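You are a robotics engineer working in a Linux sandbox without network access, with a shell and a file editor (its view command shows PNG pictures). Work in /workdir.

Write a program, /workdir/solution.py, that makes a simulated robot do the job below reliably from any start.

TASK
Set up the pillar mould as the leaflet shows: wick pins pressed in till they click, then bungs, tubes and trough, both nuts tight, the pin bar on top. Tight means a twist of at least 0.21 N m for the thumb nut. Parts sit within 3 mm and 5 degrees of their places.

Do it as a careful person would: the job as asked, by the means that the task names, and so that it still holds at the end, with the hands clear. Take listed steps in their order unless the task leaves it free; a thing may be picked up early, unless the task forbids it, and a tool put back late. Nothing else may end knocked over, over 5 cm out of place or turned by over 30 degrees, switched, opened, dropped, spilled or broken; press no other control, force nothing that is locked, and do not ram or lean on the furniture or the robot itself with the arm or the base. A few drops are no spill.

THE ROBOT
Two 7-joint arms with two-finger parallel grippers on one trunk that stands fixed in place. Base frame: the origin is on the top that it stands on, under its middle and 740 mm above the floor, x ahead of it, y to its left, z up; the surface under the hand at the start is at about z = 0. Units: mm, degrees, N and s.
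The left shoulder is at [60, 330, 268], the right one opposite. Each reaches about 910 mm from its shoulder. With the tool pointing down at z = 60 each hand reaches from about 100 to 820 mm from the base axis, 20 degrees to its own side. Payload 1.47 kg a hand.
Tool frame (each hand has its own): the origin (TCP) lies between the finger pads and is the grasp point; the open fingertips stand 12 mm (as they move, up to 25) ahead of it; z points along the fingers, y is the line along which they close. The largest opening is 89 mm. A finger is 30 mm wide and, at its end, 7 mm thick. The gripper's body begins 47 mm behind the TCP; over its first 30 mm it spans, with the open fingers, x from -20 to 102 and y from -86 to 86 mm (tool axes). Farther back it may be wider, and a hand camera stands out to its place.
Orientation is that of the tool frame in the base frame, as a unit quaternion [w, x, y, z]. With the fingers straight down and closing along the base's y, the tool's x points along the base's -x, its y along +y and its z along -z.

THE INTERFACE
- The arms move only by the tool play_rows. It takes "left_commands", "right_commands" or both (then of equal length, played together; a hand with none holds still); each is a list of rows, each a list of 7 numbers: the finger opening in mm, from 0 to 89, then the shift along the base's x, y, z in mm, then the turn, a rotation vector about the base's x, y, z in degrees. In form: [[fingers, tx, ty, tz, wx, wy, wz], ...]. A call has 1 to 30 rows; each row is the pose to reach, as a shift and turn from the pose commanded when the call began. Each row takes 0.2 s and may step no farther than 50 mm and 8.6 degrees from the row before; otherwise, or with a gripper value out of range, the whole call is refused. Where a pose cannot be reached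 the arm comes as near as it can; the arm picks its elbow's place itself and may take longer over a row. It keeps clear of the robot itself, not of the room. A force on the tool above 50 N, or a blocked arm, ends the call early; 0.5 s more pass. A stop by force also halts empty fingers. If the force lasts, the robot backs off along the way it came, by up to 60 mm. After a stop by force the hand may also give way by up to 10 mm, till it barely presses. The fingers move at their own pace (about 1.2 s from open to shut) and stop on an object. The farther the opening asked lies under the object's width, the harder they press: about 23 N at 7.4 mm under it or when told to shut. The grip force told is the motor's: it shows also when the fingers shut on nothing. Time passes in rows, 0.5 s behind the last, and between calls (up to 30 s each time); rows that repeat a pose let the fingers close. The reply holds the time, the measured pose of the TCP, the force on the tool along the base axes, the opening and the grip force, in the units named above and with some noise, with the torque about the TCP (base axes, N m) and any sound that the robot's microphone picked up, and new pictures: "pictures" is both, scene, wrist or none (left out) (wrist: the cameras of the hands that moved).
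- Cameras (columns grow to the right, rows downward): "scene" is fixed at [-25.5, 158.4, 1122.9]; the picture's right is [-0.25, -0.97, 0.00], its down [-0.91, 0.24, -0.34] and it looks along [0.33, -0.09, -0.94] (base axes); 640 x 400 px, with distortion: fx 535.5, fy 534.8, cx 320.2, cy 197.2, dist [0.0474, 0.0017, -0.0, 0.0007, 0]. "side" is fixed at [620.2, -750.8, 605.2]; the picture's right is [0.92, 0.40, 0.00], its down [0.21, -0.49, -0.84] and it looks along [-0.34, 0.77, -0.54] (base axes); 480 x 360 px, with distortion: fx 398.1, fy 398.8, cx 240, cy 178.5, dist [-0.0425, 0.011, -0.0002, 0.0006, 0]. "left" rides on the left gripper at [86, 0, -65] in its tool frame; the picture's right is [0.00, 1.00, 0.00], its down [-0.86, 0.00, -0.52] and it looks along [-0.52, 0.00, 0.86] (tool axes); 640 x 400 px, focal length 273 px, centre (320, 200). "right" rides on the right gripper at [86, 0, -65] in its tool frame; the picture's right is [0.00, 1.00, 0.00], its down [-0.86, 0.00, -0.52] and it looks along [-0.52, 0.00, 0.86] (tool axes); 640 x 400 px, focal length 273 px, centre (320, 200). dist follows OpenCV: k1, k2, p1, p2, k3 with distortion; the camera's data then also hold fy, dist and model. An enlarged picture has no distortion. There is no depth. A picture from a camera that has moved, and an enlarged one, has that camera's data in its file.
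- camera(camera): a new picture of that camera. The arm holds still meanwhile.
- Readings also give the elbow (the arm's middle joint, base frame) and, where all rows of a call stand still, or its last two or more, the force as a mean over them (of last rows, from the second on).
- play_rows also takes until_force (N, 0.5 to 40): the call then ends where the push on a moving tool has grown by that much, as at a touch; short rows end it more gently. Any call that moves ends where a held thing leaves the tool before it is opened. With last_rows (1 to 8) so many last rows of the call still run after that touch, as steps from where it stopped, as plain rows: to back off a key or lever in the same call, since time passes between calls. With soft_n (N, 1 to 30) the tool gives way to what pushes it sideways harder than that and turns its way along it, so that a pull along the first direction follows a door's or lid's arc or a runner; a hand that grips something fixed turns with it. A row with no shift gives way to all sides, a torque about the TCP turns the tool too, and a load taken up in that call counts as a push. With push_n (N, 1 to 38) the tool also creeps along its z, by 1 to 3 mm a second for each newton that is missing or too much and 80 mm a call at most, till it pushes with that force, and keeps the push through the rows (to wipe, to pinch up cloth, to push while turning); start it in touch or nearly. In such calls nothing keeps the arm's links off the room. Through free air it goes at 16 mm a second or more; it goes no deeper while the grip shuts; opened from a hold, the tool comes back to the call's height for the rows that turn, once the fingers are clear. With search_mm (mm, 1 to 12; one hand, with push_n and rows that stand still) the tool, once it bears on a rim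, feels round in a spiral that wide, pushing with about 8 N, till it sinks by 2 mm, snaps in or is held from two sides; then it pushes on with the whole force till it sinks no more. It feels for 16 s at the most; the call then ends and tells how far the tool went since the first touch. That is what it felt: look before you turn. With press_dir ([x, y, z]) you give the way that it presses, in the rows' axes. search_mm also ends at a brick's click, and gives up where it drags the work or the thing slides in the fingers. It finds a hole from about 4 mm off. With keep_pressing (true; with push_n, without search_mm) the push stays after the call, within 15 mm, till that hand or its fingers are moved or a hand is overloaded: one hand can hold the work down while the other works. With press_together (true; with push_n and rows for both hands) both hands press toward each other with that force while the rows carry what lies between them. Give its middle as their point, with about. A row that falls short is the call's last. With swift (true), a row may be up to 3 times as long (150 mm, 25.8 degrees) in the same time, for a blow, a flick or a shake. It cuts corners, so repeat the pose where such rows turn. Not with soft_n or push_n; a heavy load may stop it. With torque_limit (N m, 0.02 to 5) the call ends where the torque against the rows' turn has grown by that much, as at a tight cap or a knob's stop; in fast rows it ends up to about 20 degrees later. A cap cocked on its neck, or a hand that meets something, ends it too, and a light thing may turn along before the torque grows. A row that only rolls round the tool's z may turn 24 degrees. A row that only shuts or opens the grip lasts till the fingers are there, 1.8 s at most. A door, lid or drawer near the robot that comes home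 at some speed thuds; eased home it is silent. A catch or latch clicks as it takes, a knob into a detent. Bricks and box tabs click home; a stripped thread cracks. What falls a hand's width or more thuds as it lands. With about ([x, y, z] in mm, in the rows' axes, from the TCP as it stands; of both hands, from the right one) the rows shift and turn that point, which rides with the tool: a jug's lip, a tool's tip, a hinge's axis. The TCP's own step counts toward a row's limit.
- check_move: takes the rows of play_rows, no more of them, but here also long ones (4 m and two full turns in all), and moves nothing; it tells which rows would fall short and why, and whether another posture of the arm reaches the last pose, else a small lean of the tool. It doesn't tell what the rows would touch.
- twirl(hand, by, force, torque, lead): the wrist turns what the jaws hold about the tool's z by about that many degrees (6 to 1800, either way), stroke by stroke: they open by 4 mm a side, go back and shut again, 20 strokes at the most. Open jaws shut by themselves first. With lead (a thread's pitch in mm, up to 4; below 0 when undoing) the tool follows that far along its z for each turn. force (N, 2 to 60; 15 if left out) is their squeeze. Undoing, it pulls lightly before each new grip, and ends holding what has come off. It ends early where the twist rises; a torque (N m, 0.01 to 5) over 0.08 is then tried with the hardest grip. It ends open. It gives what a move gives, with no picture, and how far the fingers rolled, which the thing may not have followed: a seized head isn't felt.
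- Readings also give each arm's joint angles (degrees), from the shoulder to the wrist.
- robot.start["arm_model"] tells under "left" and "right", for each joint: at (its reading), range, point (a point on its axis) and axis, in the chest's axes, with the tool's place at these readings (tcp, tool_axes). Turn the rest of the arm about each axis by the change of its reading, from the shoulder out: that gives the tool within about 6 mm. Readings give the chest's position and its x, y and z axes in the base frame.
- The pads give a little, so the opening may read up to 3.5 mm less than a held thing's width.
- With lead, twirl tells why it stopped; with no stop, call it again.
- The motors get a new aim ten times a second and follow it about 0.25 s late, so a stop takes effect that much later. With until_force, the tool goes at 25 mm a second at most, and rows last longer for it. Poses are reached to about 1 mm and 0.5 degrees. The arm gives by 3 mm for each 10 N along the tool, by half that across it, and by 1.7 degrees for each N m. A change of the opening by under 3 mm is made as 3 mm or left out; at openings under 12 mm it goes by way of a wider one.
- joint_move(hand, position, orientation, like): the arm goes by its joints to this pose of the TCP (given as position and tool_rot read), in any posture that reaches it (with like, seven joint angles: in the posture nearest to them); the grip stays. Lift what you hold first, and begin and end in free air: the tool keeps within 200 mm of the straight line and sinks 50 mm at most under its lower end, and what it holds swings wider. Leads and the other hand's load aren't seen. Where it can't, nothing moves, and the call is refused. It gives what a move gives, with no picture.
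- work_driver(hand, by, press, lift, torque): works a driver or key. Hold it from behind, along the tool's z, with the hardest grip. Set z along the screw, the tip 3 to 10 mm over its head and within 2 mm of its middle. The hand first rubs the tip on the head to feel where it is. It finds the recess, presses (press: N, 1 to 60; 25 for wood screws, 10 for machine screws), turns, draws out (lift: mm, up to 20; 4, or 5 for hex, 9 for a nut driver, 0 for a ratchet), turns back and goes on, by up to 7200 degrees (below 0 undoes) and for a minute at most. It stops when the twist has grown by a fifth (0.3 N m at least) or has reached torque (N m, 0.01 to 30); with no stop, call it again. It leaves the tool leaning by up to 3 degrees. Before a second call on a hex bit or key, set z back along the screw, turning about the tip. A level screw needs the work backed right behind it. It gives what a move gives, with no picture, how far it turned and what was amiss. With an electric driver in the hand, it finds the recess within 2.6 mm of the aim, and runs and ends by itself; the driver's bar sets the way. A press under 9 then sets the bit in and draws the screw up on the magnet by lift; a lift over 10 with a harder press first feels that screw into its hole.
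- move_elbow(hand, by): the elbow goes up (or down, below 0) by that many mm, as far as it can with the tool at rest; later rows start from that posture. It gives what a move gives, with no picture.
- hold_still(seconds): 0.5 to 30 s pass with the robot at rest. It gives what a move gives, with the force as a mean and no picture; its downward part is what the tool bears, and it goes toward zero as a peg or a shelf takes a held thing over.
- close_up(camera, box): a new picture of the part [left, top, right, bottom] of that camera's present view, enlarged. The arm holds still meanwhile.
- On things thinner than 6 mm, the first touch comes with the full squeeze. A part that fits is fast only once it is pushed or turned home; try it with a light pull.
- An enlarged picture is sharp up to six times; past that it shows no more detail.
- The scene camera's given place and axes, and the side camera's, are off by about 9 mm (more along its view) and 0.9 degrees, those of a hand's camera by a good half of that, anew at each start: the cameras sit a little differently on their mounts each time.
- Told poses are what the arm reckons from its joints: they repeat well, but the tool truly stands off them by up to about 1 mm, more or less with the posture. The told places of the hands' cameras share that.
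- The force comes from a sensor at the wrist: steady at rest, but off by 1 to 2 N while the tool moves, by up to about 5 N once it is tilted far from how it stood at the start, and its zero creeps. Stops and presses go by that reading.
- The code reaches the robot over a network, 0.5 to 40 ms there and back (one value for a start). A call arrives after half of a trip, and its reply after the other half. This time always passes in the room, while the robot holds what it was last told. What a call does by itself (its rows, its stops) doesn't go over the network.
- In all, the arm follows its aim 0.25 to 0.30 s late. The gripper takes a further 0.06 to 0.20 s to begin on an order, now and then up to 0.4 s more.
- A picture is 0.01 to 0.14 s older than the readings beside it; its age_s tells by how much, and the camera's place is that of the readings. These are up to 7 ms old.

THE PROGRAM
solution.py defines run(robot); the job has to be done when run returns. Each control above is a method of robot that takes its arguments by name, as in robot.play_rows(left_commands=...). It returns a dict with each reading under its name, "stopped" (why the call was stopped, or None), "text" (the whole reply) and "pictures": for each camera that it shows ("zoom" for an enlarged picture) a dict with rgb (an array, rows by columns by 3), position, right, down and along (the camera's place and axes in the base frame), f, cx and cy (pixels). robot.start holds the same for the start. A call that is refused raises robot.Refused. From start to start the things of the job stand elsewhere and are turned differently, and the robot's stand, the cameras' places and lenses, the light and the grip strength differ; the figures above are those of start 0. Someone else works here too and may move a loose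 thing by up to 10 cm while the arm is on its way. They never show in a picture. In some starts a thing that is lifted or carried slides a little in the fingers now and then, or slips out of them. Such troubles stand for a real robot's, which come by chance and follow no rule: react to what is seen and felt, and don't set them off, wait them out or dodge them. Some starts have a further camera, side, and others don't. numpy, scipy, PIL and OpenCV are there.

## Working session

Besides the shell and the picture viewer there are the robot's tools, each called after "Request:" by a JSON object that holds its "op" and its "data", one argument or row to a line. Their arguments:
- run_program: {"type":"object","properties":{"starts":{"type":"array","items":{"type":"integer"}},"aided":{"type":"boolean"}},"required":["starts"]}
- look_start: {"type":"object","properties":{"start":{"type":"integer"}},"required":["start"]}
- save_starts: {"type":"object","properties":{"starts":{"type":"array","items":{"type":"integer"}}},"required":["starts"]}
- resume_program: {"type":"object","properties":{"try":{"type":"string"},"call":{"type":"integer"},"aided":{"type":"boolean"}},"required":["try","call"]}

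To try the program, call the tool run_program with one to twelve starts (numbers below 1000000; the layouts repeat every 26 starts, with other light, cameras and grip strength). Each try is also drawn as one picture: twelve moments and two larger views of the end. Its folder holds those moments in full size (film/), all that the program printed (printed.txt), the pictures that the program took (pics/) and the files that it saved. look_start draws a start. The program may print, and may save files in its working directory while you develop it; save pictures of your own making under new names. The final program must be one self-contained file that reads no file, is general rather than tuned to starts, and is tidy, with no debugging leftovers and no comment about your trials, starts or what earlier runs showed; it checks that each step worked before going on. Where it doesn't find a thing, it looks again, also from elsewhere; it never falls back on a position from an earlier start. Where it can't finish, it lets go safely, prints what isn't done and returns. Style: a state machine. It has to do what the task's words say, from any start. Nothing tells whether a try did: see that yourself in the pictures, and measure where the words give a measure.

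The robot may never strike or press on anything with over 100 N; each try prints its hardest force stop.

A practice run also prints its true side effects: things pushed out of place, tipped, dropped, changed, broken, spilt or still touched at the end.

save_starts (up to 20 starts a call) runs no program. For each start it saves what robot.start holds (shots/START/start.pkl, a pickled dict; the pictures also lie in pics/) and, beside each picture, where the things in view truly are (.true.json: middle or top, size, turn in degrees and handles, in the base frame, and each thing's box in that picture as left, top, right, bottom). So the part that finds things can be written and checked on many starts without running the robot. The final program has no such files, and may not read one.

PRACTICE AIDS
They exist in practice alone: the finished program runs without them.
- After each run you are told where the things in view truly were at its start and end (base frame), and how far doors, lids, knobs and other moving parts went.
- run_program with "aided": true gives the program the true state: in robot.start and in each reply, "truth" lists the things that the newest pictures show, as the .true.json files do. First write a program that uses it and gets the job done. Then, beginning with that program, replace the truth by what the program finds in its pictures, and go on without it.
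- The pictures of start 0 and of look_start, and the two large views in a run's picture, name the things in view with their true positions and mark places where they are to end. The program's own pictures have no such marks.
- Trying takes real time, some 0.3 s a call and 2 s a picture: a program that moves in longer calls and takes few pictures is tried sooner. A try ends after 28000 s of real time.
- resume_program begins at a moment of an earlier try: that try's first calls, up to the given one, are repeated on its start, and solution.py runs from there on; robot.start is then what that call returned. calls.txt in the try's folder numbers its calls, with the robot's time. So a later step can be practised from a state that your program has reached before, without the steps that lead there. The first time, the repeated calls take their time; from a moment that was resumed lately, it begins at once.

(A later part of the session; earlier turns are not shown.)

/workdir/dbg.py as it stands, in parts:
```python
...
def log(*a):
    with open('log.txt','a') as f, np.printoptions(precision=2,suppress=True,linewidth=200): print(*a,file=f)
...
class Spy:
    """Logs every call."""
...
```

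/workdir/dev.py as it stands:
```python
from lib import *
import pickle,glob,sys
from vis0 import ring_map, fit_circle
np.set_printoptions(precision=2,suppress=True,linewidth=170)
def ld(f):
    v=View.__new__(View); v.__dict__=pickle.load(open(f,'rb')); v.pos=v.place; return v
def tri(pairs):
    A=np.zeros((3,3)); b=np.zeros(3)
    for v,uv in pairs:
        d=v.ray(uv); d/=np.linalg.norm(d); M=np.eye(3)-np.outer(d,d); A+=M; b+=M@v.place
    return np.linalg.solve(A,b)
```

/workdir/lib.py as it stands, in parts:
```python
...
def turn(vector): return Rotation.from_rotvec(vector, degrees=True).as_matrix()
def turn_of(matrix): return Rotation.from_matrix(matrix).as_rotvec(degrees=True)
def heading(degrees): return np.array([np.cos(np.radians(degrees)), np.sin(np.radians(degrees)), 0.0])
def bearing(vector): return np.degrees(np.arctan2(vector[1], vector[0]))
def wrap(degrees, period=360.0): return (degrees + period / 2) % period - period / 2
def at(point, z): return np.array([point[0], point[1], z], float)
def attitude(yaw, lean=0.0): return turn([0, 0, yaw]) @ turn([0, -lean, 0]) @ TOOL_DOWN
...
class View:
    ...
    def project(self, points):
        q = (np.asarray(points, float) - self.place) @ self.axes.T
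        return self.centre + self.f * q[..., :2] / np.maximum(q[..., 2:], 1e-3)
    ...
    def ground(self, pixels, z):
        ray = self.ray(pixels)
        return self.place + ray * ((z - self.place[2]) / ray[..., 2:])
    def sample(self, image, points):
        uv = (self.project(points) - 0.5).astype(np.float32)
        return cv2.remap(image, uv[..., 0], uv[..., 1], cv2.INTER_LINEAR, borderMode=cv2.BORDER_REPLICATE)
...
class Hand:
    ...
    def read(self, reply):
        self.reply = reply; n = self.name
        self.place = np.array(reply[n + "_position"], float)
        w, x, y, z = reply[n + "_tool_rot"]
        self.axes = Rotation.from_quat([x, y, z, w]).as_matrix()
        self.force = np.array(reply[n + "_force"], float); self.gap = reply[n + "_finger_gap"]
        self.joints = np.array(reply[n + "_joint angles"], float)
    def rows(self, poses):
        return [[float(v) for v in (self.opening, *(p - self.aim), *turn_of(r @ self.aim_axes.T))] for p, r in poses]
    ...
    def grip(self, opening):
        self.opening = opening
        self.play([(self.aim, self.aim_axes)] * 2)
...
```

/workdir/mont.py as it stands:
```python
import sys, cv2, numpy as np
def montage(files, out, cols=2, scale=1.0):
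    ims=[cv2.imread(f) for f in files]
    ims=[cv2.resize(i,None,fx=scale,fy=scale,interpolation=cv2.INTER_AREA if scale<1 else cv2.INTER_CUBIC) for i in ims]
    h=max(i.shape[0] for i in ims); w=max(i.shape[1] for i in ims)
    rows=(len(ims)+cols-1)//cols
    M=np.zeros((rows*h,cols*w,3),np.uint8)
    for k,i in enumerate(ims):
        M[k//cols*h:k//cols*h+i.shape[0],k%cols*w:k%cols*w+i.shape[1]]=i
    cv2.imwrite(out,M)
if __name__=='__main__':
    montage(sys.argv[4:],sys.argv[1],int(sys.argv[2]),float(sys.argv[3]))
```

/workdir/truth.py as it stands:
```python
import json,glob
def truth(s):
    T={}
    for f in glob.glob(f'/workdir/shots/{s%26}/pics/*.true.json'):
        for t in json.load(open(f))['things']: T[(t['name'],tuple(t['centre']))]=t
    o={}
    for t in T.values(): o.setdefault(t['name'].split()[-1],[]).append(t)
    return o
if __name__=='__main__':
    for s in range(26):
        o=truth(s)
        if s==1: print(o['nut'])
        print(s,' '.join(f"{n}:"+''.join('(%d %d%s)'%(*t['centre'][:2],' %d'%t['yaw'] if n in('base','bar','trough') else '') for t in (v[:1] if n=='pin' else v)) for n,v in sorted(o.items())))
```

Request:
{"op": "run_program", "data": {
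  "starts": [1,2,3,4,9,13],
  "aided": true
}}

```text
start 1: the program ran to its end; ended at 84 s after 53 calls; force stops 0; side effects: none; picture: runs/019_start1/film.png
truly, at the start (base frame, mm): mould base middle [337.0, -126.0, 63.0], turned -88.0 degrees; bung middle [344.0, 147.0, 10.0], turned 65.0 degrees; mould tube middle [342.0, -572.0, 45.0], turned -28.0 degrees; bung middle [493.0, 337.0, 10.0], turned 61.0 degrees; mould tube middle [118.0, -154.0, 45.0], turned 142.0 degrees; bung middle [465.0, 249.0, 10.0], turned 50.0 degrees; mould tube middle [409.0, -354.0, 45.0], turned 60.0 degrees; bung middle [150.0, -77.0, 10.0], turned -18.0 degrees; mould tube middle [287.0, -459.0, 45.0], turned 16.0 degrees; bung middle [404.0, 361.0, 10.0], turned -131.0 degrees; mould tube middle [222.0, -347.0, 45.0], turned -137.0 degrees; pouring trough middle [218.0, -100.0, 8.0], turned -91.0 degrees; pin bar middle [445.0, -89.0, 8.0], turned -87.0 degrees; wick pin middle [145.0, 186.0, 74.0], turned 82.0 degrees; thumb nut middle [420.0, -423.0, 12.0], turned -95.0 degrees; thumb nut middle [437.0, -267.0, 12.0], turned 76.0 degrees
truly, at the end (base frame, mm): mould base middle [337.0, -126.0, 63.0], turned -88.0 degrees; bung middle [344.0, 147.0, 10.0], turned 65.0 degrees; mould tube middle [342.0, -572.0, 45.0], turned -28.0 degrees; bung middle [493.0, 337.0, 10.0], turned 61.0 degrees; mould tube middle [118.0, -154.0, 45.0], turned 142.0 degrees; bung middle [465.0, 249.0, 10.0], turned 50.0 degrees; mould tube middle [409.0, -354.0, 45.0], turned 60.0 degrees; bung middle [150.0, -77.0, 10.0], turned -18.0 degrees; mould tube middle [287.0, -459.0, 45.0], turned 16.0 degrees; bung middle [404.0, 361.0, 10.0], turned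 -131.0 degrees; mould tube middle [222.0, -347.0, 45.0], turned -137.0 degrees; pouring trough middle [218.0, -100.0, 8.0], turned -91.0 degrees; pin bar middle [445.0, -89.0, 8.0], turned -87.0 degrees; wick pin middle [150.0, 226.0, 74.0], turned 82.0 degrees; wick pin middle [145.0, 186.0, 74.0], turned 82.0 degrees; wick pin middle [142.0, 145.0, 74.0], turned 82.0 degrees

start 2: the program ran to its end; ended at 89 s after 58 calls; force stops 0; side effects: none; picture: runs/019_start2/film.png
truly, at the start (base frame, mm): mould base middle [362.0, 229.0, 63.0], turned -87.0 degrees; bung middle [93.0, 477.0, 10.0], turned -92.0 degrees; mould tube middle [230.0, -156.0, 45.0], turned 92.0 degrees; bung middle [509.0, 605.0, 10.0], turned 147.0 degrees; mould tube middle [336.0, -72.0, 45.0], turned -174.0 degrees; bung middle [129.0, 550.0, 10.0], turned 57.0 degrees; mould tube middle [506.0, -119.0, 45.0], turned 80.0 degrees; bung middle [389.0, 575.0, 10.0], turned -19.0 degrees; mould tube middle [377.0, -146.0, 45.0], turned -42.0 degrees; bung middle [405.0, 653.0, 10.0], turned -124.0 degrees; mould tube middle [290.0, -186.0, 45.0], turned 113.0 degrees; pouring trough middle [158.0, 80.0, 8.0], turned -78.0 degrees; pin bar middle [459.0, 177.0, 8.0], turned 97.0 degrees; wick pin middle [269.0, 566.0, 74.0], turned 86.0 degrees; wick pin middle [266.0, 526.0, 74.0], turned 86.0 degrees; wick pin middle [265.0, 484.0, 74.0], turned 86.0 degrees
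truly, at the end (base frame, mm): mould base middle [362.0, 229.0, 63.0], turned -87.0 degrees; bung middle [93.0, 477.0, 10.0], turned -92.0 degrees; mould tube middle [230.0, -156.0, 45.0], turned 92.0 degrees; bung middle [509.0, 605.0, 10.0], turned 147.0 degrees; mould tube middle [336.0, -72.0, 45.0], turned -174.0 degrees; bung middle [129.0, 550.0, 10.0], turned 57.0 degrees; mould tube middle [506.0, -119.0, 45.0], turned 80.0 degrees; bung middle [389.0, 575.0, 10.0], turned -19.0 degrees; mould tube middle [377.0, -146.0, 45.0], turned -42.0 degrees; bung middle [405.0, 653.0, 10.0], turned -124.0 degrees; mould tube middle [290.0, -186.0, 45.0], turned 113.0 degrees; pouring trough middle [158.0, 80.0, 8.0], turned -78.0 degrees; pin bar middle [459.0, 177.0, 8.0], turned 97.0 degrees; wick pin middle [269.0, 566.0, 74.0], turned 86.0 degrees; wick pin middle [266.0, 526.0, 74.0], turned 86.0 degrees; wick pin middle [265.0, 484.0, 74.0], turned 86.0 degrees

start 3: the program ran to its end; ended at 91 s after 59 calls; force stops 0; side effects: none; picture: runs/019_start3/film.png
truly, at the start (base frame, mm): mould base middle [330.0, 200.0, 63.0], turned -90.0 degrees; bung middle [352.0, 648.0, 10.0], turned 41.0 degrees; mould tube middle [420.0, 141.0, 45.0], turned -95.0 degrees; bung middle [137.0, 521.0, 10.0], turned -58.0 degrees; mould tube middle [463.0, 21.0, 45.0], turned -94.0 degrees; bung middle [317.0, 564.0, 10.0], turned 102.0 degrees; mould tube middle [118.0, -31.0, 45.0], turned -158.0 degrees; bung middle [434.0, 370.0, 10.0], turned 106.0 degrees; mould tube middle [442.0, -114.0, 45.0], turned 156.0 degrees; bung middle [135.0, 425.0, 10.0], turned 118.0 degrees; mould tube middle [406.0, -260.0, 45.0], turned 42.0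 degrees; pouring trough middle [220.0, 198.0, 8.0], turned -85.0 degrees; pin bar middle [472.0, 196.0, 8.0], turned 92.0 degrees; wick pin middle [257.0, 615.0, 74.0], turned 90.0 degrees; wick pin middle [257.0, 575.0, 74.0], turned 90.0 degrees; wick pin middle [260.0, 533.0, 74.0], turned 90.0 degrees
truly, at the end (base frame, mm): mould base middle [330.0, 200.0, 63.0], turned -90.0 degrees; bung middle [352.0, 648.0, 10.0], turned 41.0 degrees; mould tube middle [420.0, 141.0, 45.0], turned -95.0 degrees; bung middle [137.0, 521.0, 10.0], turned -58.0 degrees; mould tube middle [463.0, 21.0, 45.0], turned -94.0 degrees; bung middle [317.0, 564.0, 10.0], turned 102.0 degrees; mould tube middle [118.0, -31.0, 45.0], turned -158.0 degrees; bung middle [434.0, 370.0, 10.0], turned 106.0 degrees; mould tube middle [442.0, -114.0, 45.0], turned 156.0 degrees; bung middle [135.0, 425.0, 10.0], turned 118.0 degrees; mould tube middle [406.0, -260.0, 45.0], turned 42.0 degrees; pouring trough middle [220.0, 198.0, 8.0], turned -85.0 degrees; pin bar middle [472.0, 196.0, 8.0], turned 92.0 degrees; wick pin middle [260.0, 533.0, 74.0], turned 90.0 degrees; wick pin middle [258.0, 495.0, 74.0], turned 90.0 degrees; wick pin middle [260.0, 453.0, 74.0], turned 90.0 degrees

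start 4: the program ran to its end; ended at 81 s after 55 calls; force stops 0; side effects: none; picture: runs/019_start4/film.png
truly, at the start (base frame, mm): mould base middle [339.0, -92.0, 63.0], turned -90.0 degrees; bung middle [405.0, 411.0, 10.0], turned -57.0 degrees; mould tube middle [482.0, -350.0, 45.0], turned 12.0 degrees; bung middle [452.0, 41.0, 10.0], turned 121.0 degrees; mould tube middle [107.0, -135.0, 45.0], turned 14.0 degrees; bung middle [456.0, 102.0, 10.0], turned -89.0 degrees; mould tube middle [238.0, -386.0, 45.0], turned -45.0 degrees; bung middle [381.0, 137.0, 10.0], turned -175.0 degrees; mould tube middle [344.0, -331.0, 45.0], turned 22.0 degrees; bung middle [185.0, 335.0, 10.0], turned 151.0 degrees; mould tube middle [526.0, -535.0, 45.0], turned 16.0 degrees; pouring trough middle [226.0, -148.0, 8.0], turned -91.0 degrees; pin bar middle [448.0, -180.0, 8.0], turned -104.0 degrees; wick pin middle [203.0, 236.0, 74.0], turned 56.0 degrees; wick pin middle [181.0, 202.0, 74.0], turned 56.0 degrees; wick pin middle [160.0, 166.0, 74.0], turned 56.0 degrees
truly, at the end (base frame, mm): mould base middle [339.0, -92.0, 63.0], turned -90.0 degrees; bung middle [405.0, 411.0, 10.0], turned -57.0 degrees; mould tube middle [482.0, -350.0, 45.0], turned 12.0 degrees; bung middle [452.0, 41.0, 10.0], turned 121.0 degrees; mould tube middle [107.0, -135.0, 45.0], turned 14.0 degrees; bung middle [456.0, 102.0, 10.0], turned -89.0 degrees; mould tube middle [238.0, -386.0, 45.0], turned -45.0 degrees; bung middle [381.0, 137.0, 10.0], turned -175.0 degrees; mould tube middle [344.0, -331.0, 45.0], turned 22.0 degrees; bung middle [185.0, 335.0, 10.0], turned 151.0 degrees; mould tube middle [526.0, -535.0, 45.0], turned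 16.0 degrees; pouring trough middle [226.0, -148.0, 8.0], turned -91.0 degrees; pin bar middle [448.0, -180.0, 8.0], turned -104.0 degrees; wick pin middle [203.0, 236.0, 74.0], turned 56.0 degrees; wick pin middle [181.0, 202.0, 74.0], turned 56.0 degrees; wick pin middle [160.0, 166.0, 74.0], turned 56.0 degrees

start 9: the program ran to its end; ended at 87 s after 56 calls; force stops 0; side effects: none; picture: runs/019_start9/film.png
truly, at the start (base frame, mm): mould base middle [315.0, 85.0, 63.0], turned -85.0 degrees; bung middle [512.0, 493.0, 10.0], turned 28.0 degrees; mould tube middle [473.0, -304.0, 45.0], turned -100.0 degrees; bung middle [89.0, 497.0, 10.0], turned 146.0 degrees; mould tube middle [322.0, -327.0, 45.0], turned 123.0 degrees; bung middle [447.0, 580.0, 10.0], turned 138.0 degrees; mould tube middle [452.0, 21.0, 45.0], turned 176.0 degrees; bung middle [320.0, 313.0, 10.0], turned -4.0 degrees; mould tube middle [347.0, -237.0, 45.0], turned 150.0 degrees; bung middle [257.0, 310.0, 10.0], turned 139.0 degrees; mould tube middle [442.0, -200.0, 45.0], turned 55.0 degrees; pouring trough middle [124.0, -87.0, 8.0], turned 95.0 degrees; pin bar middle [505.0, 366.0, 8.0], turned -12.0 degrees; wick pin middle [296.0, 549.0, 74.0], turned 81.0 degrees; wick pin middle [289.0, 509.0, 74.0], turned 81.0 degrees; wick pin middle [286.0, 468.0, 74.0], turned 81.0 degrees
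truly, at the end (base frame, mm): mould base middle [315.0, 85.0, 63.0], turned -85.0 degrees; bung middle [512.0, 493.0, 10.0], turned 28.0 degrees; mould tube middle [473.0, -304.0, 45.0], turned -100.0 degrees; bung middle [89.0, 497.0, 10.0], turned 146.0 degrees; mould tube middle [322.0, -327.0, 45.0], turned 123.0 degrees; bung middle [447.0, 580.0, 10.0], turned 138.0 degrees; mould tube middle [452.0, 21.0, 45.0], turned 176.0 degrees; bung middle [320.0, 313.0, 10.0], turned -4.0 degrees; mould tube middle [347.0, -237.0, 45.0], turned 150.0 degrees; bung middle [257.0, 310.0, 10.0], turned 139.0 degrees; mould tube middle [442.0, -200.0, 45.0], turned 55.0 degrees; pouring trough middle [124.0, -87.0, 8.0], turned 95.0 degrees; pin bar middle [505.0, 366.0, 8.0], turned -12.0 degrees; wick pin middle [296.0, 549.0, 74.0], turned 81.0 degrees; wick pin middle [289.0, 509.0, 74.0], turned 81.0 degrees; wick pin middle [286.0, 468.0, 74.0], turned 81.0 degrees

start 13: the program ran to its end; ended at 84 s after 57 calls; force stops 0; side effects: none; picture: runs/019_start13/film.png
truly, at the start (base frame, mm): mould base middle [324.0, 96.0, 63.0], turned -89.0 degrees; bung middle [471.0, 265.0, 10.0], turned -85.0 degrees; mould tube middle [472.0, 69.0, 45.0], turned -35.0 degrees; bung middle [142.0, 195.0, 10.0], turned -162.0 degrees; mould tube middle [479.0, -108.0, 45.0], turned -122.0 degrees; bung middle [464.0, 464.0, 10.0], turned 113.0 degrees; mould tube middle [172.0, -252.0, 45.0], turned -64.0 degrees; bung middle [373.0, 419.0, 10.0], turned 169.0 degrees; mould tube middle [412.0, 121.0, 45.0], turned 6.0 degrees; bung middle [410.0, 350.0, 10.0], turned -2.0 degrees; mould tube middle [238.0, -132.0, 45.0], turned -170.0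 degrees; pouring trough middle [229.0, 80.0, 8.0], turned -91.0 degrees; pin bar middle [128.0, -1.0, 8.0], turned -94.0 degrees; wick pin middle [198.0, 528.0, 74.0], turned 111.0 degrees; wick pin middle [212.0, 490.0, 74.0], turned 111.0 degrees; wick pin middle [229.0, 452.0, 74.0], turned 111.0 degrees
truly, at the end (base frame, mm): mould base middle [324.0, 96.0, 63.0], turned -89.0 degrees; bung middle [471.0, 265.0, 10.0], turned -85.0 degrees; mould tube middle [472.0, 69.0, 45.0], turned -35.0 degrees; bung middle [142.0, 195.0, 10.0], turned -162.0 degrees; mould tube middle [479.0, -108.0, 45.0], turned -122.0 degrees; bung middle [464.0, 464.0, 10.0], turned 113.0 degrees; mould tube middle [172.0, -252.0, 45.0], turned -64.0 degrees; bung middle [373.0, 419.0, 10.0], turned 169.0 degrees; mould tube middle [412.0, 121.0, 45.0], turned 6.0 degrees; bung middle [410.0, 350.0, 10.0], turned -2.0 degrees; mould tube middle [238.0, -132.0, 45.0], turned -170.0 degrees; pouring trough middle [229.0, 80.0, 8.0], turned -91.0 degrees; pin bar middle [128.0, -1.0, 8.0], turned -94.0 degrees; wick pin middle [198.0, 528.0, 74.0], turned 111.0 degrees; wick pin middle [212.0, 490.0, 74.0], turned 111.0 degrees; wick pin middle [229.0, 452.0, 74.0], turned 111.0 degrees
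```

```bash
cd /workdir; ls runs | tail -6; nproc; D=$(ls -d runs/*_start1) ; grep -v "camera\|close_" $D/spy.txt | sed 's/T\[[^]]*\]//; s/F\[[^]]*\]//' | cut -c1-150; grep -l "short\|stopped" runs/0{19,20,21,22,23,24}*/spy.txt
```

```text
019_start1
019_start13
019_start2
019_start3
019_start4
019_start9
2
1 play_r l  t4.2 [419.9, 183.2, 368.2]   g88.8/0.0 J[15, -25, 3, 121, 8, 75, -35]
2 play_r l  t5.8 [407.4, 236.6, 379.9]   g88.8/0.0 J[5, -35, 7, 128, 5, 72, -5]
3 play_r r  t10.0 [407.3, -313.0, 374.7]   g88.8/0.1 J[-19, -32, 19, 122, 2, 81, 48]
4 play_r r  t12.4 [407.6, -236.7, 380.3]   g88.8/0.0 J[1, -35, 10, 127, 7, 73, -6]
7 play_r l  t14.3 [425.9, 434.4, 380.5]   g88.8/0.0 J[-10, -30, -4, 124, -2, 71, 2]
9 play_r r  t16.5 [395.4, -509.0, 380.8]   g88.8/0.0 J[-19, -31, -6, 125, -4, 71, 4]
11 play_r r  t19.5 [159.4, -696.9, 379.9]   g88.8/0.1 J[-42, -34, -23, 124, -16, 73, 14]
12 move_e r {'by': 200} t20.6 [159.4, -697.0, 379.6]   g88.8/0.0 J[-53, -32, -16, 125, -10, 72, 9] ['right hand out of reach, approached as far as the
14 play_r r  t24.8 [419.7, -160.1, 379.7]   g88.8/0.0 J[-5, -30, 22, 122, 14, 71, -12]
15 play_r r  t26.0 [357.9, -61.9, 379.7]   g88.8/0.1 J[2, -32, 29, 121, 19, 73, -16]
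16 move_e r {'by': 200} t27.0 [358.0, -62.1, 379.8]   g88.8/0.1 J[13, -29, 21, 122, 13, 71, -11] ['right hand out of reach, approached as far as the a
18 play_r r  t29.0 [145.8, -11.9, 379.9]   g88.8/0.1 J[34, -47, 24, 130, 23, 80, -22]
19 move_e r {'by': 200} t30.1 [146.5, -11.2, 380.0]   g88.8/0.1 J[52, -42, 15, 131, 13, 76, -13] ['right hand out of reach, approached as far as the a
21 play_r r  t35.2 [335.4, -75.9, 280.9]   g88.8/0.0 J[6, -24, 31, 128, 13, 73, 89]
22 play_r r  t36.4 [334.6, -75.7, 175.2]   g88.8/0.1 J[6, -18, 35, 141, 12, 54, 90]
24 play_r r  t39.8 [335.0, -75.5, 280.4]   g88.8/0.1 J[23, -21, 17, 128, 7, 72, -6]
26 play_r r  t41.2 [334.3, -76.5, 174.5]   g88.8/0.2 J[30, -30, 16, 163, 19, 22, -13]
28 play_r r  t44.7 [334.9, -76.1, 175.1]   g88.8/0.1 J[46, -15, -3, 141, -1, 53, -99]
30 play_r r  t46.9 [335.2, -76.1, 131.7]   g88.8/0.2 J[40, -10, 2, 145, 0, 45, -60]
32 play_r r  t51.3 [384.1, -523.8, 324.1]   g88.8/0.0 J[-3, -30, -24, 129, -9, 70, -14]
33 play_r r  t54.5 [159.2, -696.8, 379.8]   g88.8/0.1 J[-32, -37, -29, 124, -22, 75, 20]
34 move_e r {'by': 200} t55.7 [159.7, -696.8, 379.4]   g88.8/0.0 J[-61, -31, -10, 125, -7, 71, 6] ['right hand out of reach, approached as far as the 
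35 play_r l  t58.7 [356.9, 61.7, 380.5]   g88.8/0.1 J[18, -29, 18, 122, 11, 70, -9]
36 move_e l {'by': 200} t59.5 [357.3, 62.1, 380.5]   g88.8/0.0 J[18, -29, 18, 122, 11, 70, -9] ['left hand out of reach, approached as far as the arm 
38 play_r l  t61.6 [145.8, 11.4, 379.5]   g88.8/0.0 J[38, -46, 23, 130, 21, 79, -20]
39 move_e l {'by': 200} t62.8 [145.8, 11.3, 379.6]   g88.8/0.1 J[62, -41, 9, 131, 8, 75, -7] ['left hand out of reach, approached as far as the arm ca
41 play_r l  t66.2 [335.4, -76.0, 175.3]   g88.8/0.0 J[64, 7, -8, 117, 1, 55, -101]
43 play_r l  t69.7 [335.6, -75.7, 279.8]   g88.8/0.0 J[64, 2, -9, 106, 0, 72, 0]
45 play_r l  t71.1 [335.8, -75.9, 174.8]   g88.8/0.0 J[63, -5, -8, 142, -2, 18, 1]
47 play_r l  t74.5 [335.5, -76.5, 174.8]   g88.8/0.1 J[58, 7, -2, 117, 0, 56, 100]
49 play_r l  t76.7 [335.4, -76.4, 132.1]   g88.8/0.0 J[55, 11, 1, 120, 0, 49, 60]
51 play_r l  t81.8 [450.2, 380.0, 362.7]   g88.8/0.0 J[32, -32, -28, 123, -20, 73, 24]
52 play_r l  t82.9 [433.6, 416.0, 373.2]   g88.8/0.1 J[29, -36, -29, 124, -22, 75, 21] ['the left forearm leant on something, up to 27 N', 'stopped in
53 move_e l {'by': 200} t84.2 [434.0, 416.8, 374.0]   g88.8/0.0 J[-4, -30, -7, 125, -5, 71, 7] ['left hand out of reach, approached as far as the arm 
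runs/019_start1/spy.txtgrep: runs/020*/spy.txt: No such file or directory
grep: runs/021*/spy.txt: No such file or directory
grep: runs/022*/spy.txt: No such file or directory
grep: runs/023*/spy.txt: No such file or directory
grep: runs/024*/spy.txt: No such file or directory
```

```bash
cd /workdir && grep "^52 \|^53 " runs/019_start1/spy.txt; python mont.py m.png 3 0.8 runs/019_start1/s_left_{A,C,B,E}.png runs/019_start1/s_right_{A,E}.png; ls runs/019_start1/film
```

```text
52 play_r l  t82.9 [433.6, 416.0, 373.2] F[-0.4, 0.2, 0.5] T[-0.05, -0.03, -0.03] g88.8/0.1 J[29, -36, -29, 124, -22, 75, 21] ['the left forearm leant on something, up to 27 N', 'stopped in row 2 (left hand): the arm was blocked; the commanded pose is now the measured one']
53 move_e l {'by': 200} t84.2 [434.0, 416.8, 374.0] F[-0.5, 0.3, 0.3] T[-0.05, -0.06, -0.02] g88.8/0.0 J[-4, -30, -7, 125, -5, 71, 7] ['left hand out of reach, approached as far as the arm can: row 1', 'the left forearm leant on something, up to 19 N']
00_0s.png
01_6s.png
02_20s.png
03_25s.png
04_30s.png
05_35s.png
06_47s.png
07_54s.png
08_60s.png
09_66s.png
10_82s.png
11_84s.png
```

View /workdir/m.png

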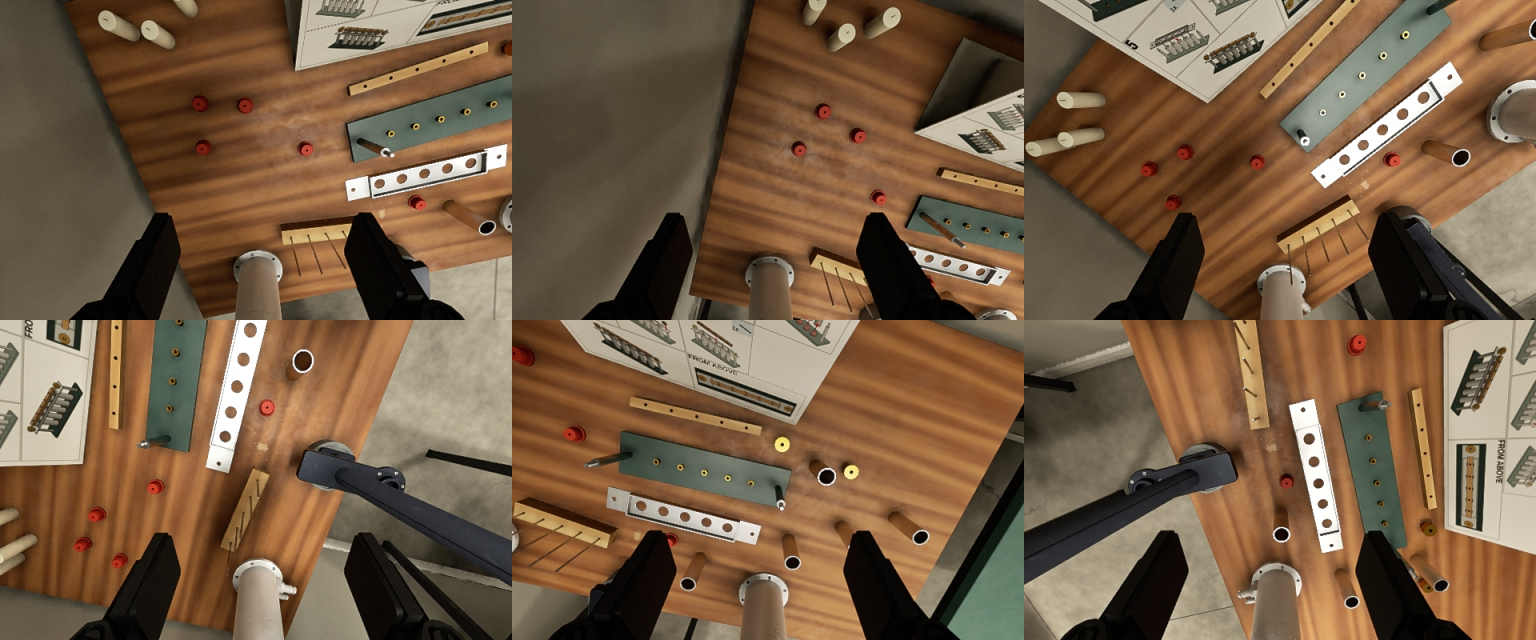

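View /workdir/runs/019_start1/film.png

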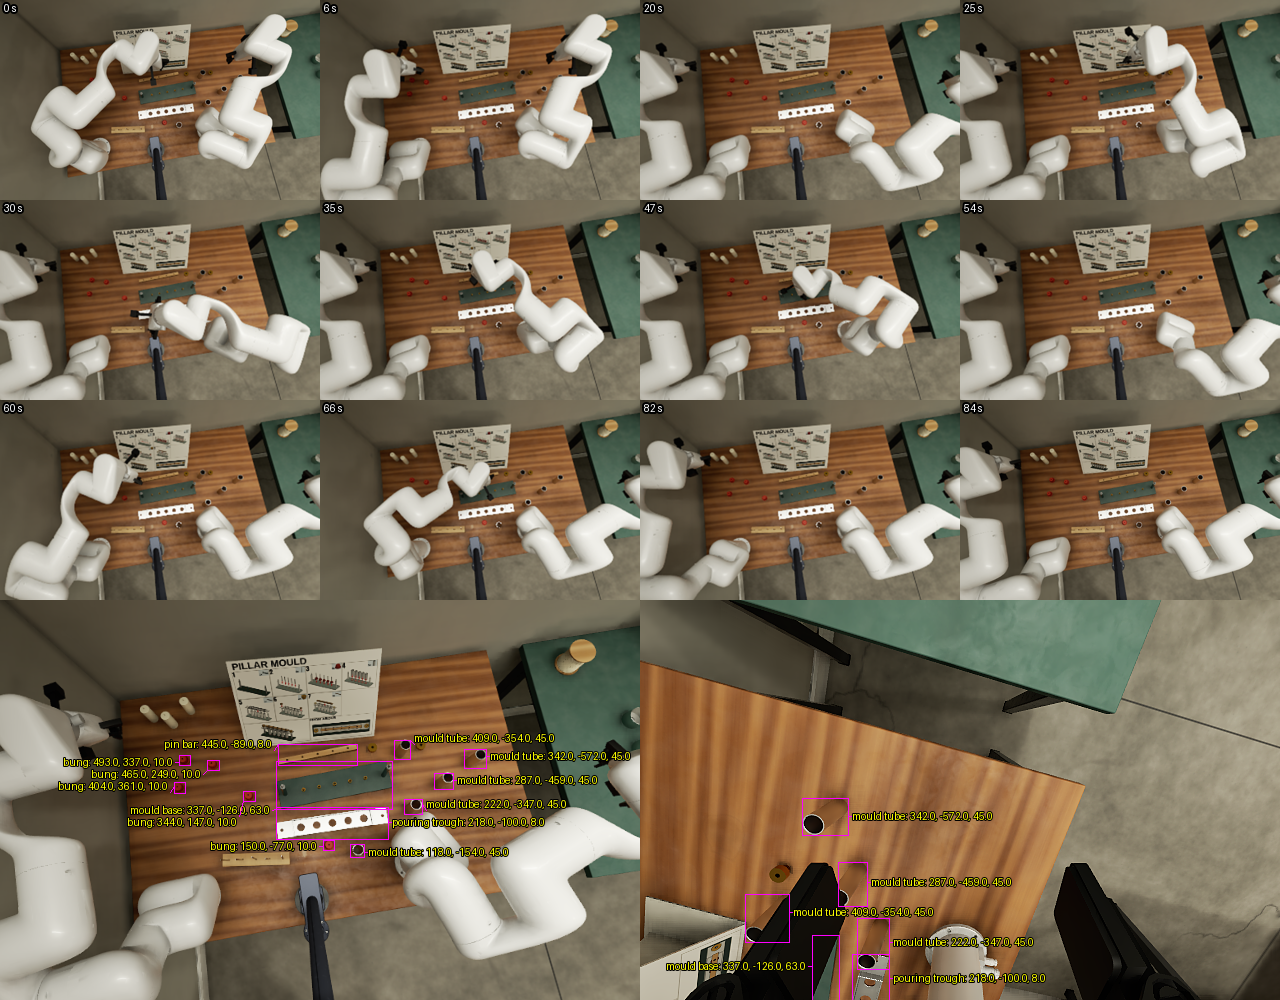

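```bash
cd /workdir && cat > t4.py <<'E'
from dev import *
from truth import truth
ims=[]
for s in (1,4,9,2):
    X,Y=np.meshgrid(np.arange(820,-200,-4.),np.arange(1000,-900,-4.),indexing='ij'); P=np.stack([X,Y,0*X],-1)
    acc=[]
    for f in sorted(glob.glob(f'runs/019_start{s}/s_*.pkl')):
        v=ld(f); uv=v.project(P); im=v.sample(v.rgb,P).astype('f4')
        ok=(uv[...,0]>0)&(uv[...,0]<640)&(uv[...,1]>0)&(uv[...,1]<400)&~((uv[...,1]>260)&(abs(uv[...,0]-320)>80))
        im[~ok]=np.nan; acc.append(im)
    m=np.nan_to_num(np.nanmedian(acc,0)).astype('u1')
    o=(m[...,0]>1.35*m[...,2].astype(float)+12)
    ys=Y[0][o[(X[:,0]>100)&(X[:,0]<500)].mean(0)>0.5]; xs=X[:,0][o[:,abs(Y[0]-truth(s)['base'][0]['centre'][1]+400)<100].mean(1)>0.5]
    print(s,truth(s)['base'][0]['centre'],ys.max(),ys.min(),xs.min(),xs.max()); ims.append(m)
cv2.imwrite('m.png',cv2.resize(np.vstack([np.hstack(ims[:2]),np.hstack(ims[2:])])[...,::-1],None,fx=1.5,fy=1.5))
v=ld('runs/019_start1/s_right_E.pkl'); print('skirting',v.ground([(1030-1024)/.8,(358-320)/.8],-740),v.ground([(1125-1024)/.8,(330-320)/.8],-740))
E
python t4.py 2>&1 | grep -v -i warn
```

```text
  m=np.nan_to_num(np.nanmedian(acc,0)).astype('u1')
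1 [337.0, -126.0, 63.0] 520.0 -716.0 -72.0 712.0
4 [339.0, -92.0, 63.0] 840.0 -720.0 -68.0 724.0
9 [315.0, 85.0, 63.0] 724.0 -536.0 -80.0 768.0
2 [362.0, 229.0, 63.0] 824.0 -424.0 -68.0 728.0
skirting [-963.09  647.76 -740.  ] [-452.81  633.33 -740.  ]
```

View /workdir/m.png

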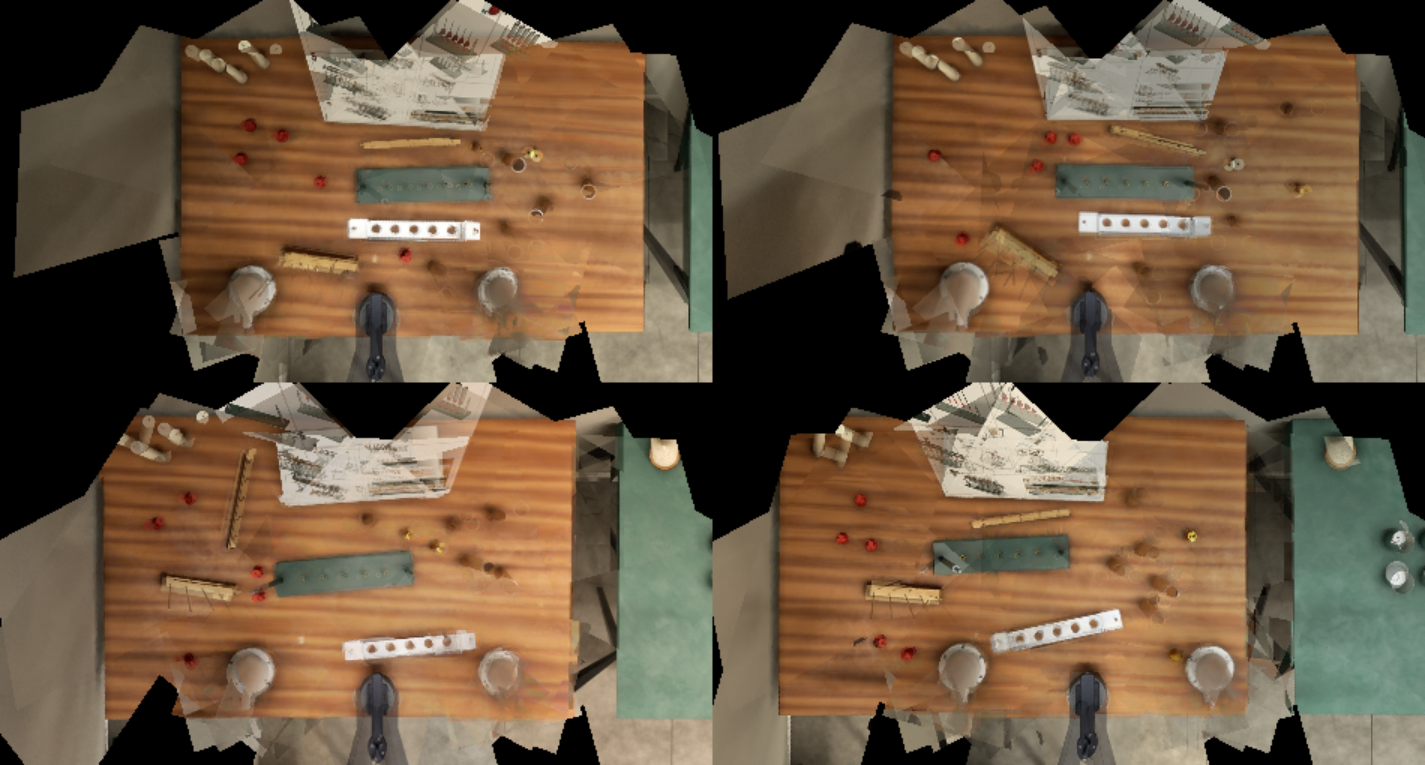

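```bash
cd /workdir && cat > kin.py <<'E'
class Chain:
    """One arm's kinematics, from the model that the robot gives at the start."""

    def __init__(self, start, name):
        model, chest = start["arm_model"][name], np.array(start["chest position"], float)
        to_base = np.array(start["chest axes"], float).T
        self.zero, self.limits = np.array(model["at"], float), np.array(model["range"], float)
        self.points = np.array(model["point"], float) @ to_base.T + chest
        self.axes = np.array(model["axis"], float) @ to_base.T
        self.axes /= np.linalg.norm(self.axes, axis=1, keepdims=True)
        self.tcp = to_base @ model["tcp"] + chest
        self.tool = Rotation.from_matrix(to_base @ np.array(model["tool_axes"], float).T).as_matrix()

    def forward(self, joints):
        """The joints' points and axes, the TCP and the tool's axes at these angles."""
        turns = turn(self.axes * (joints - self.zero)[:, None])
        spin, shift, points, axes = np.eye(3), np.zeros(3), [], []
        for point, axis, own in zip(self.points, self.axes, turns):
            points.append(spin @ point + shift)
            axes.append(spin @ axis)
            spin = spin @ own
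            shift = points[-1] - spin @ point
        return np.array(points), np.array(axes), spin @ self.tcp + shift, spin @ self.tool

    def inverse(self, place, tool, seed):
        """Angles near the seed that reach the pose without rolling the upper arm, or None."""
        joints = np.array(seed, float)
        freedom = np.array([1, 1, 0.02, 1, 1, 1, 1])
        for _ in range(40):
            points, axes, tcp, now = self.forward(joints)
            miss = np.r_[(place - tcp) / 300, np.radians(turn_of(tool @ now.T))]
            if np.linalg.norm(miss) < 1e-3:
                joints[6] = wrap(joints[6])
                inside = (joints > self.limits[:, 0] + 2) & (joints < self.limits[:, 1] - 2)
                return joints if inside.all() else None
            slope = np.vstack([np.cross(axes, tcp - points).T / 300, axes.T]) * freedom
            step = np.degrees(freedom * (slope.T @ np.linalg.solve(slope @ slope.T + 1e-3 * np.eye(6), miss)))
            joints += step * min(1.0, 25 / np.abs(step).max())
        return None
E
cat > t4.py <<'E'
from dev import *
exec(open('kin.py').read())
d=pickle.load(open('shots/1/start.pkl','rb'))
for n in('left','right'):
    c=Chain(d,n); print(n,c.forward(c.zero)[2],d[n+'_position']); p,a,t,r=c.forward(np.zeros(7)); print(np.c_[p,a],t,r)
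c=Chain(d,'left'); print(c.forward(np.array([29,-36,-29,124,-22,75,21.]))[:3])
for r in (100,120,150,180,210,240,300,500,700):
  for z in (34,270):
    print(r,z,[c.inverse(np.array([60+r,330,z]),attitude(180),[0,-20,0,140,j5,j6,0]) for j5,j6 in((0,30),(170,-30),(90,0))])
E
python t4.py
```

```text
left [389.7 -36.5 329. ] [389.6, -36.2, 329.0]
[[  60.    329.9   268.      0.      0.     -1.  ]
 [  60.    329.9   268.     -0.      1.      0.  ]
 [  59.96  329.92  561.04    0.     -0.     -1.  ]
 [ 112.44  329.9   561.      0.      1.     -0.  ]
 [  34.92  329.94  903.53   -0.     -0.     -1.  ]
 [  34.92  329.94  903.53    0.      1.     -0.  ]
 [ -41.09  329.94 1000.53    0.     -0.     -1.  ]] [ -41.12  329.95 1150.33] [[-1. -0. -0.]
 [ 0. -1.  0.]
 [-0.  0.  1.]]
right [ 360.9 -449.2  364.3] [360.9, -449.1, 364.1]
[[  60.   -330.1   268.      0.      0.      1.  ]
 [  60.   -330.1   268.     -0.      1.      0.  ]
 [  59.96 -330.1   561.04    0.      0.      1.  ]
 [ 112.54 -330.11  561.07    0.      1.      0.  ]
 [  35.13 -330.12  903.55    0.     -0.      1.  ]
 [  35.13 -330.12  903.55    0.      1.      0.  ]
 [ -40.89 -330.09 1000.53   -0.     -0.      1.  ]] [ -40.93 -330.1  1150.33] [[-1. -0. -0.]
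 [ 0. -1. -0.]
 [-0. -0.  1.]]
(array([[ 60.  , 329.9 , 268.  ],
       [ 60.  , 329.9 , 268.  ],
       [-90.67, 413.43, 505.05],
       [-45.84, 417.65, 532.  ],
       [299.09, 407.88, 597.31],
       [299.09, 407.88, 597.31],
       [395.89, 405.93, 521.06]]), array([[ 0.  ,  0.  , -1.  ],
       [ 0.48,  0.87,  0.  ],
       [ 0.51, -0.28, -0.81],
       [ 0.08,  0.96, -0.28],
       [-1.  ,  0.09,  0.03],
       [ 0.09,  0.99,  0.09],
       [-0.24, -0.07,  0.97]]), array([432.01, 416.35, 376.05]))
100 34 [None, None, None]
100 270 [array([ -0.07, -83.9 ,  -0.  , 158.53,   0.  , 105.37,  -0.07]), None, array([ -0.15, -83.9 ,   0.03, 158.53,   0.03, 105.37,  -0.14])]
120 34 [None, None, None]
120 270 [array([ -0.06, -78.95,  -0.  , 158.01,  -0.  , 100.93,  -0.06]), None, array([ -0.11, -78.97,   0.02, 158.  ,   0.02, 100.97,  -0.1 ])]
150 34 [None, None, None]
150 270 [array([ -0.05, -71.39,  -0.  , 156.65,  -0.  ,  94.75,  -0.05]), None, array([ -0.05, -71.42,   0.02, 156.65,  -0.  ,  94.78,  -0.04])]
180 34 [None, None, None]
180 270 [array([ -0.04, -63.78,  -0.  , 154.65,  -0.  ,  89.13,  -0.04]), None, array([ -0.07, -63.78,   0.02, 154.66,   0.02,  89.13,  -0.06])]
210 34 [None, None, None]
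210 270 [array([ -0.03, -56.33,  -0.  , 152.07,  -0.  ,  84.26,  -0.04]), None, array([ -0.06, -56.29,   0.02, 152.08,   0.01,  84.21,  -0.05])]
240 34 [array([ -0.03, -19.11,  -0.  , 175.07,   0.  ,  24.05,  -0.03]), None, array([ -0.04, -19.11,   0.01, 175.07,   0.01,  24.05,  -0.04])]
240 270 [array([ -0.03, -49.02,  -0.  , 148.99,  -0.  ,  80.03,  -0.03]), None, array([ -0.05, -49.02,   0.01, 148.99,   0.01,  80.04,  -0.04])]
300 34 [array([ -0.02,  -6.68,  -0.  , 163.53,  -0.  ,  23.15,  -0.02]), None, array([ -0.03,  -6.71,   0.01, 163.52,  -0.  ,  23.2 ,  -0.02])]
300 270 [array([ -0.02, -35.34,  -0.  , 141.45,  -0.  ,  73.89,  -0.02]), None, array([ -0.03, -35.35,   0.01, 141.45,  -0.01,  73.91,  -0.01])]
500 34 [array([ -0.01,  23.16,  -0.  , 121.77,  -0.01,  35.07,  -0.01]), None, array([  0.  ,  23.21,  -0.  , 121.72,   0.03,  35.06,  -0.04])]
500 270 [array([ -0.01,   4.44,  -0.  , 104.74,  -0.01,  70.82,  -0.01]), None, array([ -0.03,   4.44,   0.01, 104.73,  -0.01,  70.83,  -0.01])]
700 34 [array([-0.01, 61.39, -0.  , 54.77, -0.01, 63.84, -0.01]), None, array([-0.  , 61.39, -0.01, 54.77, -0.  , 63.84, -0.01])]
700 270 [None, None, None]
```

```bash
cd /workdir && python - <<'E'
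s=open('kin.py').read()
s=s.replace('def inverse(self, place, tool, seed):','def inverse(self, place, tool, seed, locked=2):').replace('freedom = np.array([1, 1, 0.02, 1, 1, 1, 1])','freedom = np.where(np.arange(7) == locked, 0.02, 1.0)')
open('kin.py','w').write(s)
E
cat > t4.py <<'E'
from dev import *
exec(open('kin.py').read())
np.set_printoptions(precision=0)
d=pickle.load(open('shots/1/start.pkl','rb'))
c=Chain(d,'left')
for r in (120,170):
  for j5 in (30,60,90,120,150,168):
    out=[]
    seed=[0,-10,0,165,j5,20*np.cos(np.radians(j5)),0]
    for z in (34,108,270):
        q=c.inverse(np.array([60+r,330,z]),attitude(180),seed,4)
        if q is not None: seed=q
        out.append(q if q is None else (q,c.forward(q)[0][3]))
    print(r,j5,*out)
E
python t4.py
```

```text
120 30 None None (array([ -97., -104.,   21.,  152.,   27.,  129.,  -84.]), array([116.,  38., 246.]))
120 60 None None None
120 90 None None None
120 120 (array([ 88., -44., -61., 178., 120., -45., -94.]), array([ 98., 518., 495.])) None None
120 150 (array([  58.,  -20.,  -41.,  172.,  150.,  -27., -134.]), array([ 56., 401., 557.])) (array([  59.,  -42.,  -36.,  169.,  150.,  -52., -129.]), array([  2., 489., 513.])) None
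120 168 (array([  28.,  -13.,  -21.,  169.,  168.,  -24., -161.]), array([ 51., 356., 564.])) (array([  26.,  -31.,  -17.,  166.,  168.,  -45., -160.]), array([-31., 391., 545.])) (array([  39.,  -46.,  -17.,  146.,  168.,  -79., -150.]), array([-67., 452., 508.]))
170 30 None None (array([-64., -83.,  28., 152.,  30., 108., -50.]), array([-45.,  63., 347.]))
170 60 None (array([ -54., -102.,   59.,  176.,   60.,  104.,  -50.]), array([-77.,  68., 231.])) None
170 90 None None None
170 120 (array([  94.,  -37.,  -74.,  168.,  120.,  -42., -104.]), array([122., 489., 512.])) (array([ 99., -75., -62., 167., 120., -81., -93.]), array([151., 595., 367.])) None
170 150 (array([  81.,  -14.,  -68.,  162.,  150.,  -27., -140.]), array([100., 389., 557.])) (array([  64.,  -30.,  -46.,  159.,  150.,  -47., -137.]), array([ 42., 452., 539.])) (array([  83.,  -55.,  -38.,  142.,  150.,  -86., -119.]), array([ 66., 548., 471.]))
170 168 (array([  60.,   -6.,  -55.,  160.,  168.,  -24., -164.]), array([ 97., 352., 563.])) (array([  31.,  -20.,  -25.,  157.,  168.,  -42., -163.]), array([ 26., 376., 560.])) (array([  36.,  -34.,  -21.,  139.,  168.,  -74., -158.]), array([-30., 419., 537.]))
```

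```bash
cd /workdir && cat > exp.py <<'E'
def run(robot):
    robot=Spy(robot)
    L=Hand(robot,'left'); R=Hand(robot,'right'); L.side=1; R.side=-1
    for h in (L,R): h.chain=Chain(robot.start,h.name)
    def ik(h,p,axes,flip=0):
        az=bearing(p[:2]-h.shoulder)
        seed=[-h.side*az+30*flip,-10,-20*flip,140,168*flip,-50 if flip else 50,0]
        return h.chain.inverse(p,axes,seed,4 if flip else 2)
    def jm(h,p,axes,flip=0):
        p=np.array(p,float); q=ik(h,p,axes,flip)
        if q is None: log('no ik',p,flip); return False
        x,y,z,w=Rotation.from_matrix(axes).as_quat(); t=h.reply['clock']
        try: h.read(robot.joint_move(hand=h.name,position=p.tolist(),orientation=[w,x,y,z],like=q.tolist()))
        except robot.Refused as e: log('refused',p,flip,e); return False
        h.aim,h.aim_axes=p,axes
        log('jm',p,'dt',round(h.reply['clock']-t,1),'miss',h.place-p,turn_of(h.axes@axes.T),'dq',np.round(h.joints-q),'q',np.round(q),h.reply['stopped']); return True
    def chk(h,p,axes):
        r=robot.check_move(**{h.name+'_commands':h.rows([(np.array(p,float),axes)])}); return r
    pol=lambda h,az,r,z: at(h.shoulder+r*heading(az)[:2],z)
    jm(R,pol(R,-60,380,380),attitude(120)); jm(L,pol(L,0,380,380),attitude(180))
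    jm(L,pol(L,-70,550,300),attitude(110)); jm(L,pol(L,50,300,300),attitude(300)); jm(L,pol(L,45,300,300),attitude(300))
    b=np.array([135,425,34.]); az=bearing(b[:2]-L.shoulder)
    L.opening=45; L.grip(45)
    for flip in (1,-1):
        jm(L,pol(L,az,300,330),attitude(az+90),flip)
        for rel in (0,60,120,180,240,300):
            if jm(L,at(b,270),attitude(az+rel),flip):
                r=chk(L,b,attitude(az+rel)); log(rel,{k:v for k,v in r.items() if k not in('pictures',) and not k.startswith(('left_','right_','chest'))})
        jm(L,[330,200,300],attitude(90),flip)
        jm(L,pol(L,az,300,330),attitude(az+90),0)
    for lean in (20,30):
        a=attitude(az+180,lean)
        if jm(L,at(b,270),a): log('lean',lean,chk(L,b,a)['text'])
    jm(L,pol(L,50,380,380),attitude(230))
    for b in ([73,240,34.],[107,254,34.],[8,244,34.]):
        b=np.array(b); az=bearing(b[:2]-L.shoulder)
        for lean in (0,15,30):
            a=attitude(az+180,lean)
            if jm(R,b-a[:,2]*200,a): log('R',b,lean,chk(R,b,a)['text'][:300])
E
cat lib.py kin.py dbg.py exp.py > solution.py
```

```text
(no output)
```

Request:
{"op": "run_program", "data": {
  "starts": [3]
}}

```text
start 3: the program ran to its end; ended at 94 s after 48 calls; force stops 0; side effects: none; picture: runs/020_start3/film.png
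truly, at the start (base frame, mm): mould base middle [330.0, 200.0, 63.0], turned -90.0 degrees; bung middle [352.0, 648.0, 10.0], turned 41.0 degrees; mould tube middle [420.0, 141.0, 45.0], turned -95.0 degrees; bung middle [137.0, 521.0, 10.0], turned -58.0 degrees; mould tube middle [463.0, 21.0, 45.0], turned -94.0 degrees; bung middle [317.0, 564.0, 10.0], turned 102.0 degrees; mould tube middle [118.0, -31.0, 45.0], turned -158.0 degrees; bung middle [434.0, 370.0, 10.0], turned 106.0 degrees; mould tube middle [442.0, -114.0, 45.0], turned 156.0 degrees; bung middle [135.0, 425.0, 10.0], turned 118.0 degrees; mould tube middle [406.0, -260.0, 45.0], turned 42.0 degrees; pouring trough middle [220.0, 198.0, 8.0], turned -85.0 degrees; pin bar middle [472.0, 196.0, 8.0], turned 92.0 degrees; wick pin middle [257.0, 615.0, 74.0], turned 90.0 degrees; wick pin middle [257.0, 575.0, 74.0], turned 90.0 degrees; wick pin middle [260.0, 533.0, 74.0], turned 90.0 degrees
truly, at the end (base frame, mm): mould base middle [330.0, 200.0, 63.0], turned -90.0 degrees; bung middle [352.0, 648.0, 10.0], turned 41.0 degrees; mould tube middle [420.0, 141.0, 45.0], turned -95.0 degrees; bung middle [137.0, 521.0, 10.0], turned -58.0 degrees; mould tube middle [463.0, 21.0, 45.0], turned -94.0 degrees; bung middle [317.0, 564.0, 10.0], turned 102.0 degrees; mould tube middle [118.0, -31.0, 45.0], turned -158.0 degrees; bung middle [434.0, 370.0, 10.0], turned 106.0 degrees; mould tube middle [442.0, -114.0, 45.0], turned 156.0 degrees; bung middle [135.0, 425.0, 10.0], turned 118.0 degrees; mould tube middle [406.0, -260.0, 45.0], turned 42.0 degrees; pouring trough middle [220.0, 198.0, 8.0], turned -85.0 degrees; pin bar middle [472.0, 196.0, 8.0], turned 92.0 degrees; wick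 pin middle [257.0, 615.0, 74.0], turned 90.0 degrees; wick pin middle [257.0, 575.0, 74.0], turned 90.0 degrees; wick pin middle [260.0, 533.0, 74.0], turned 90.0 degrees
```

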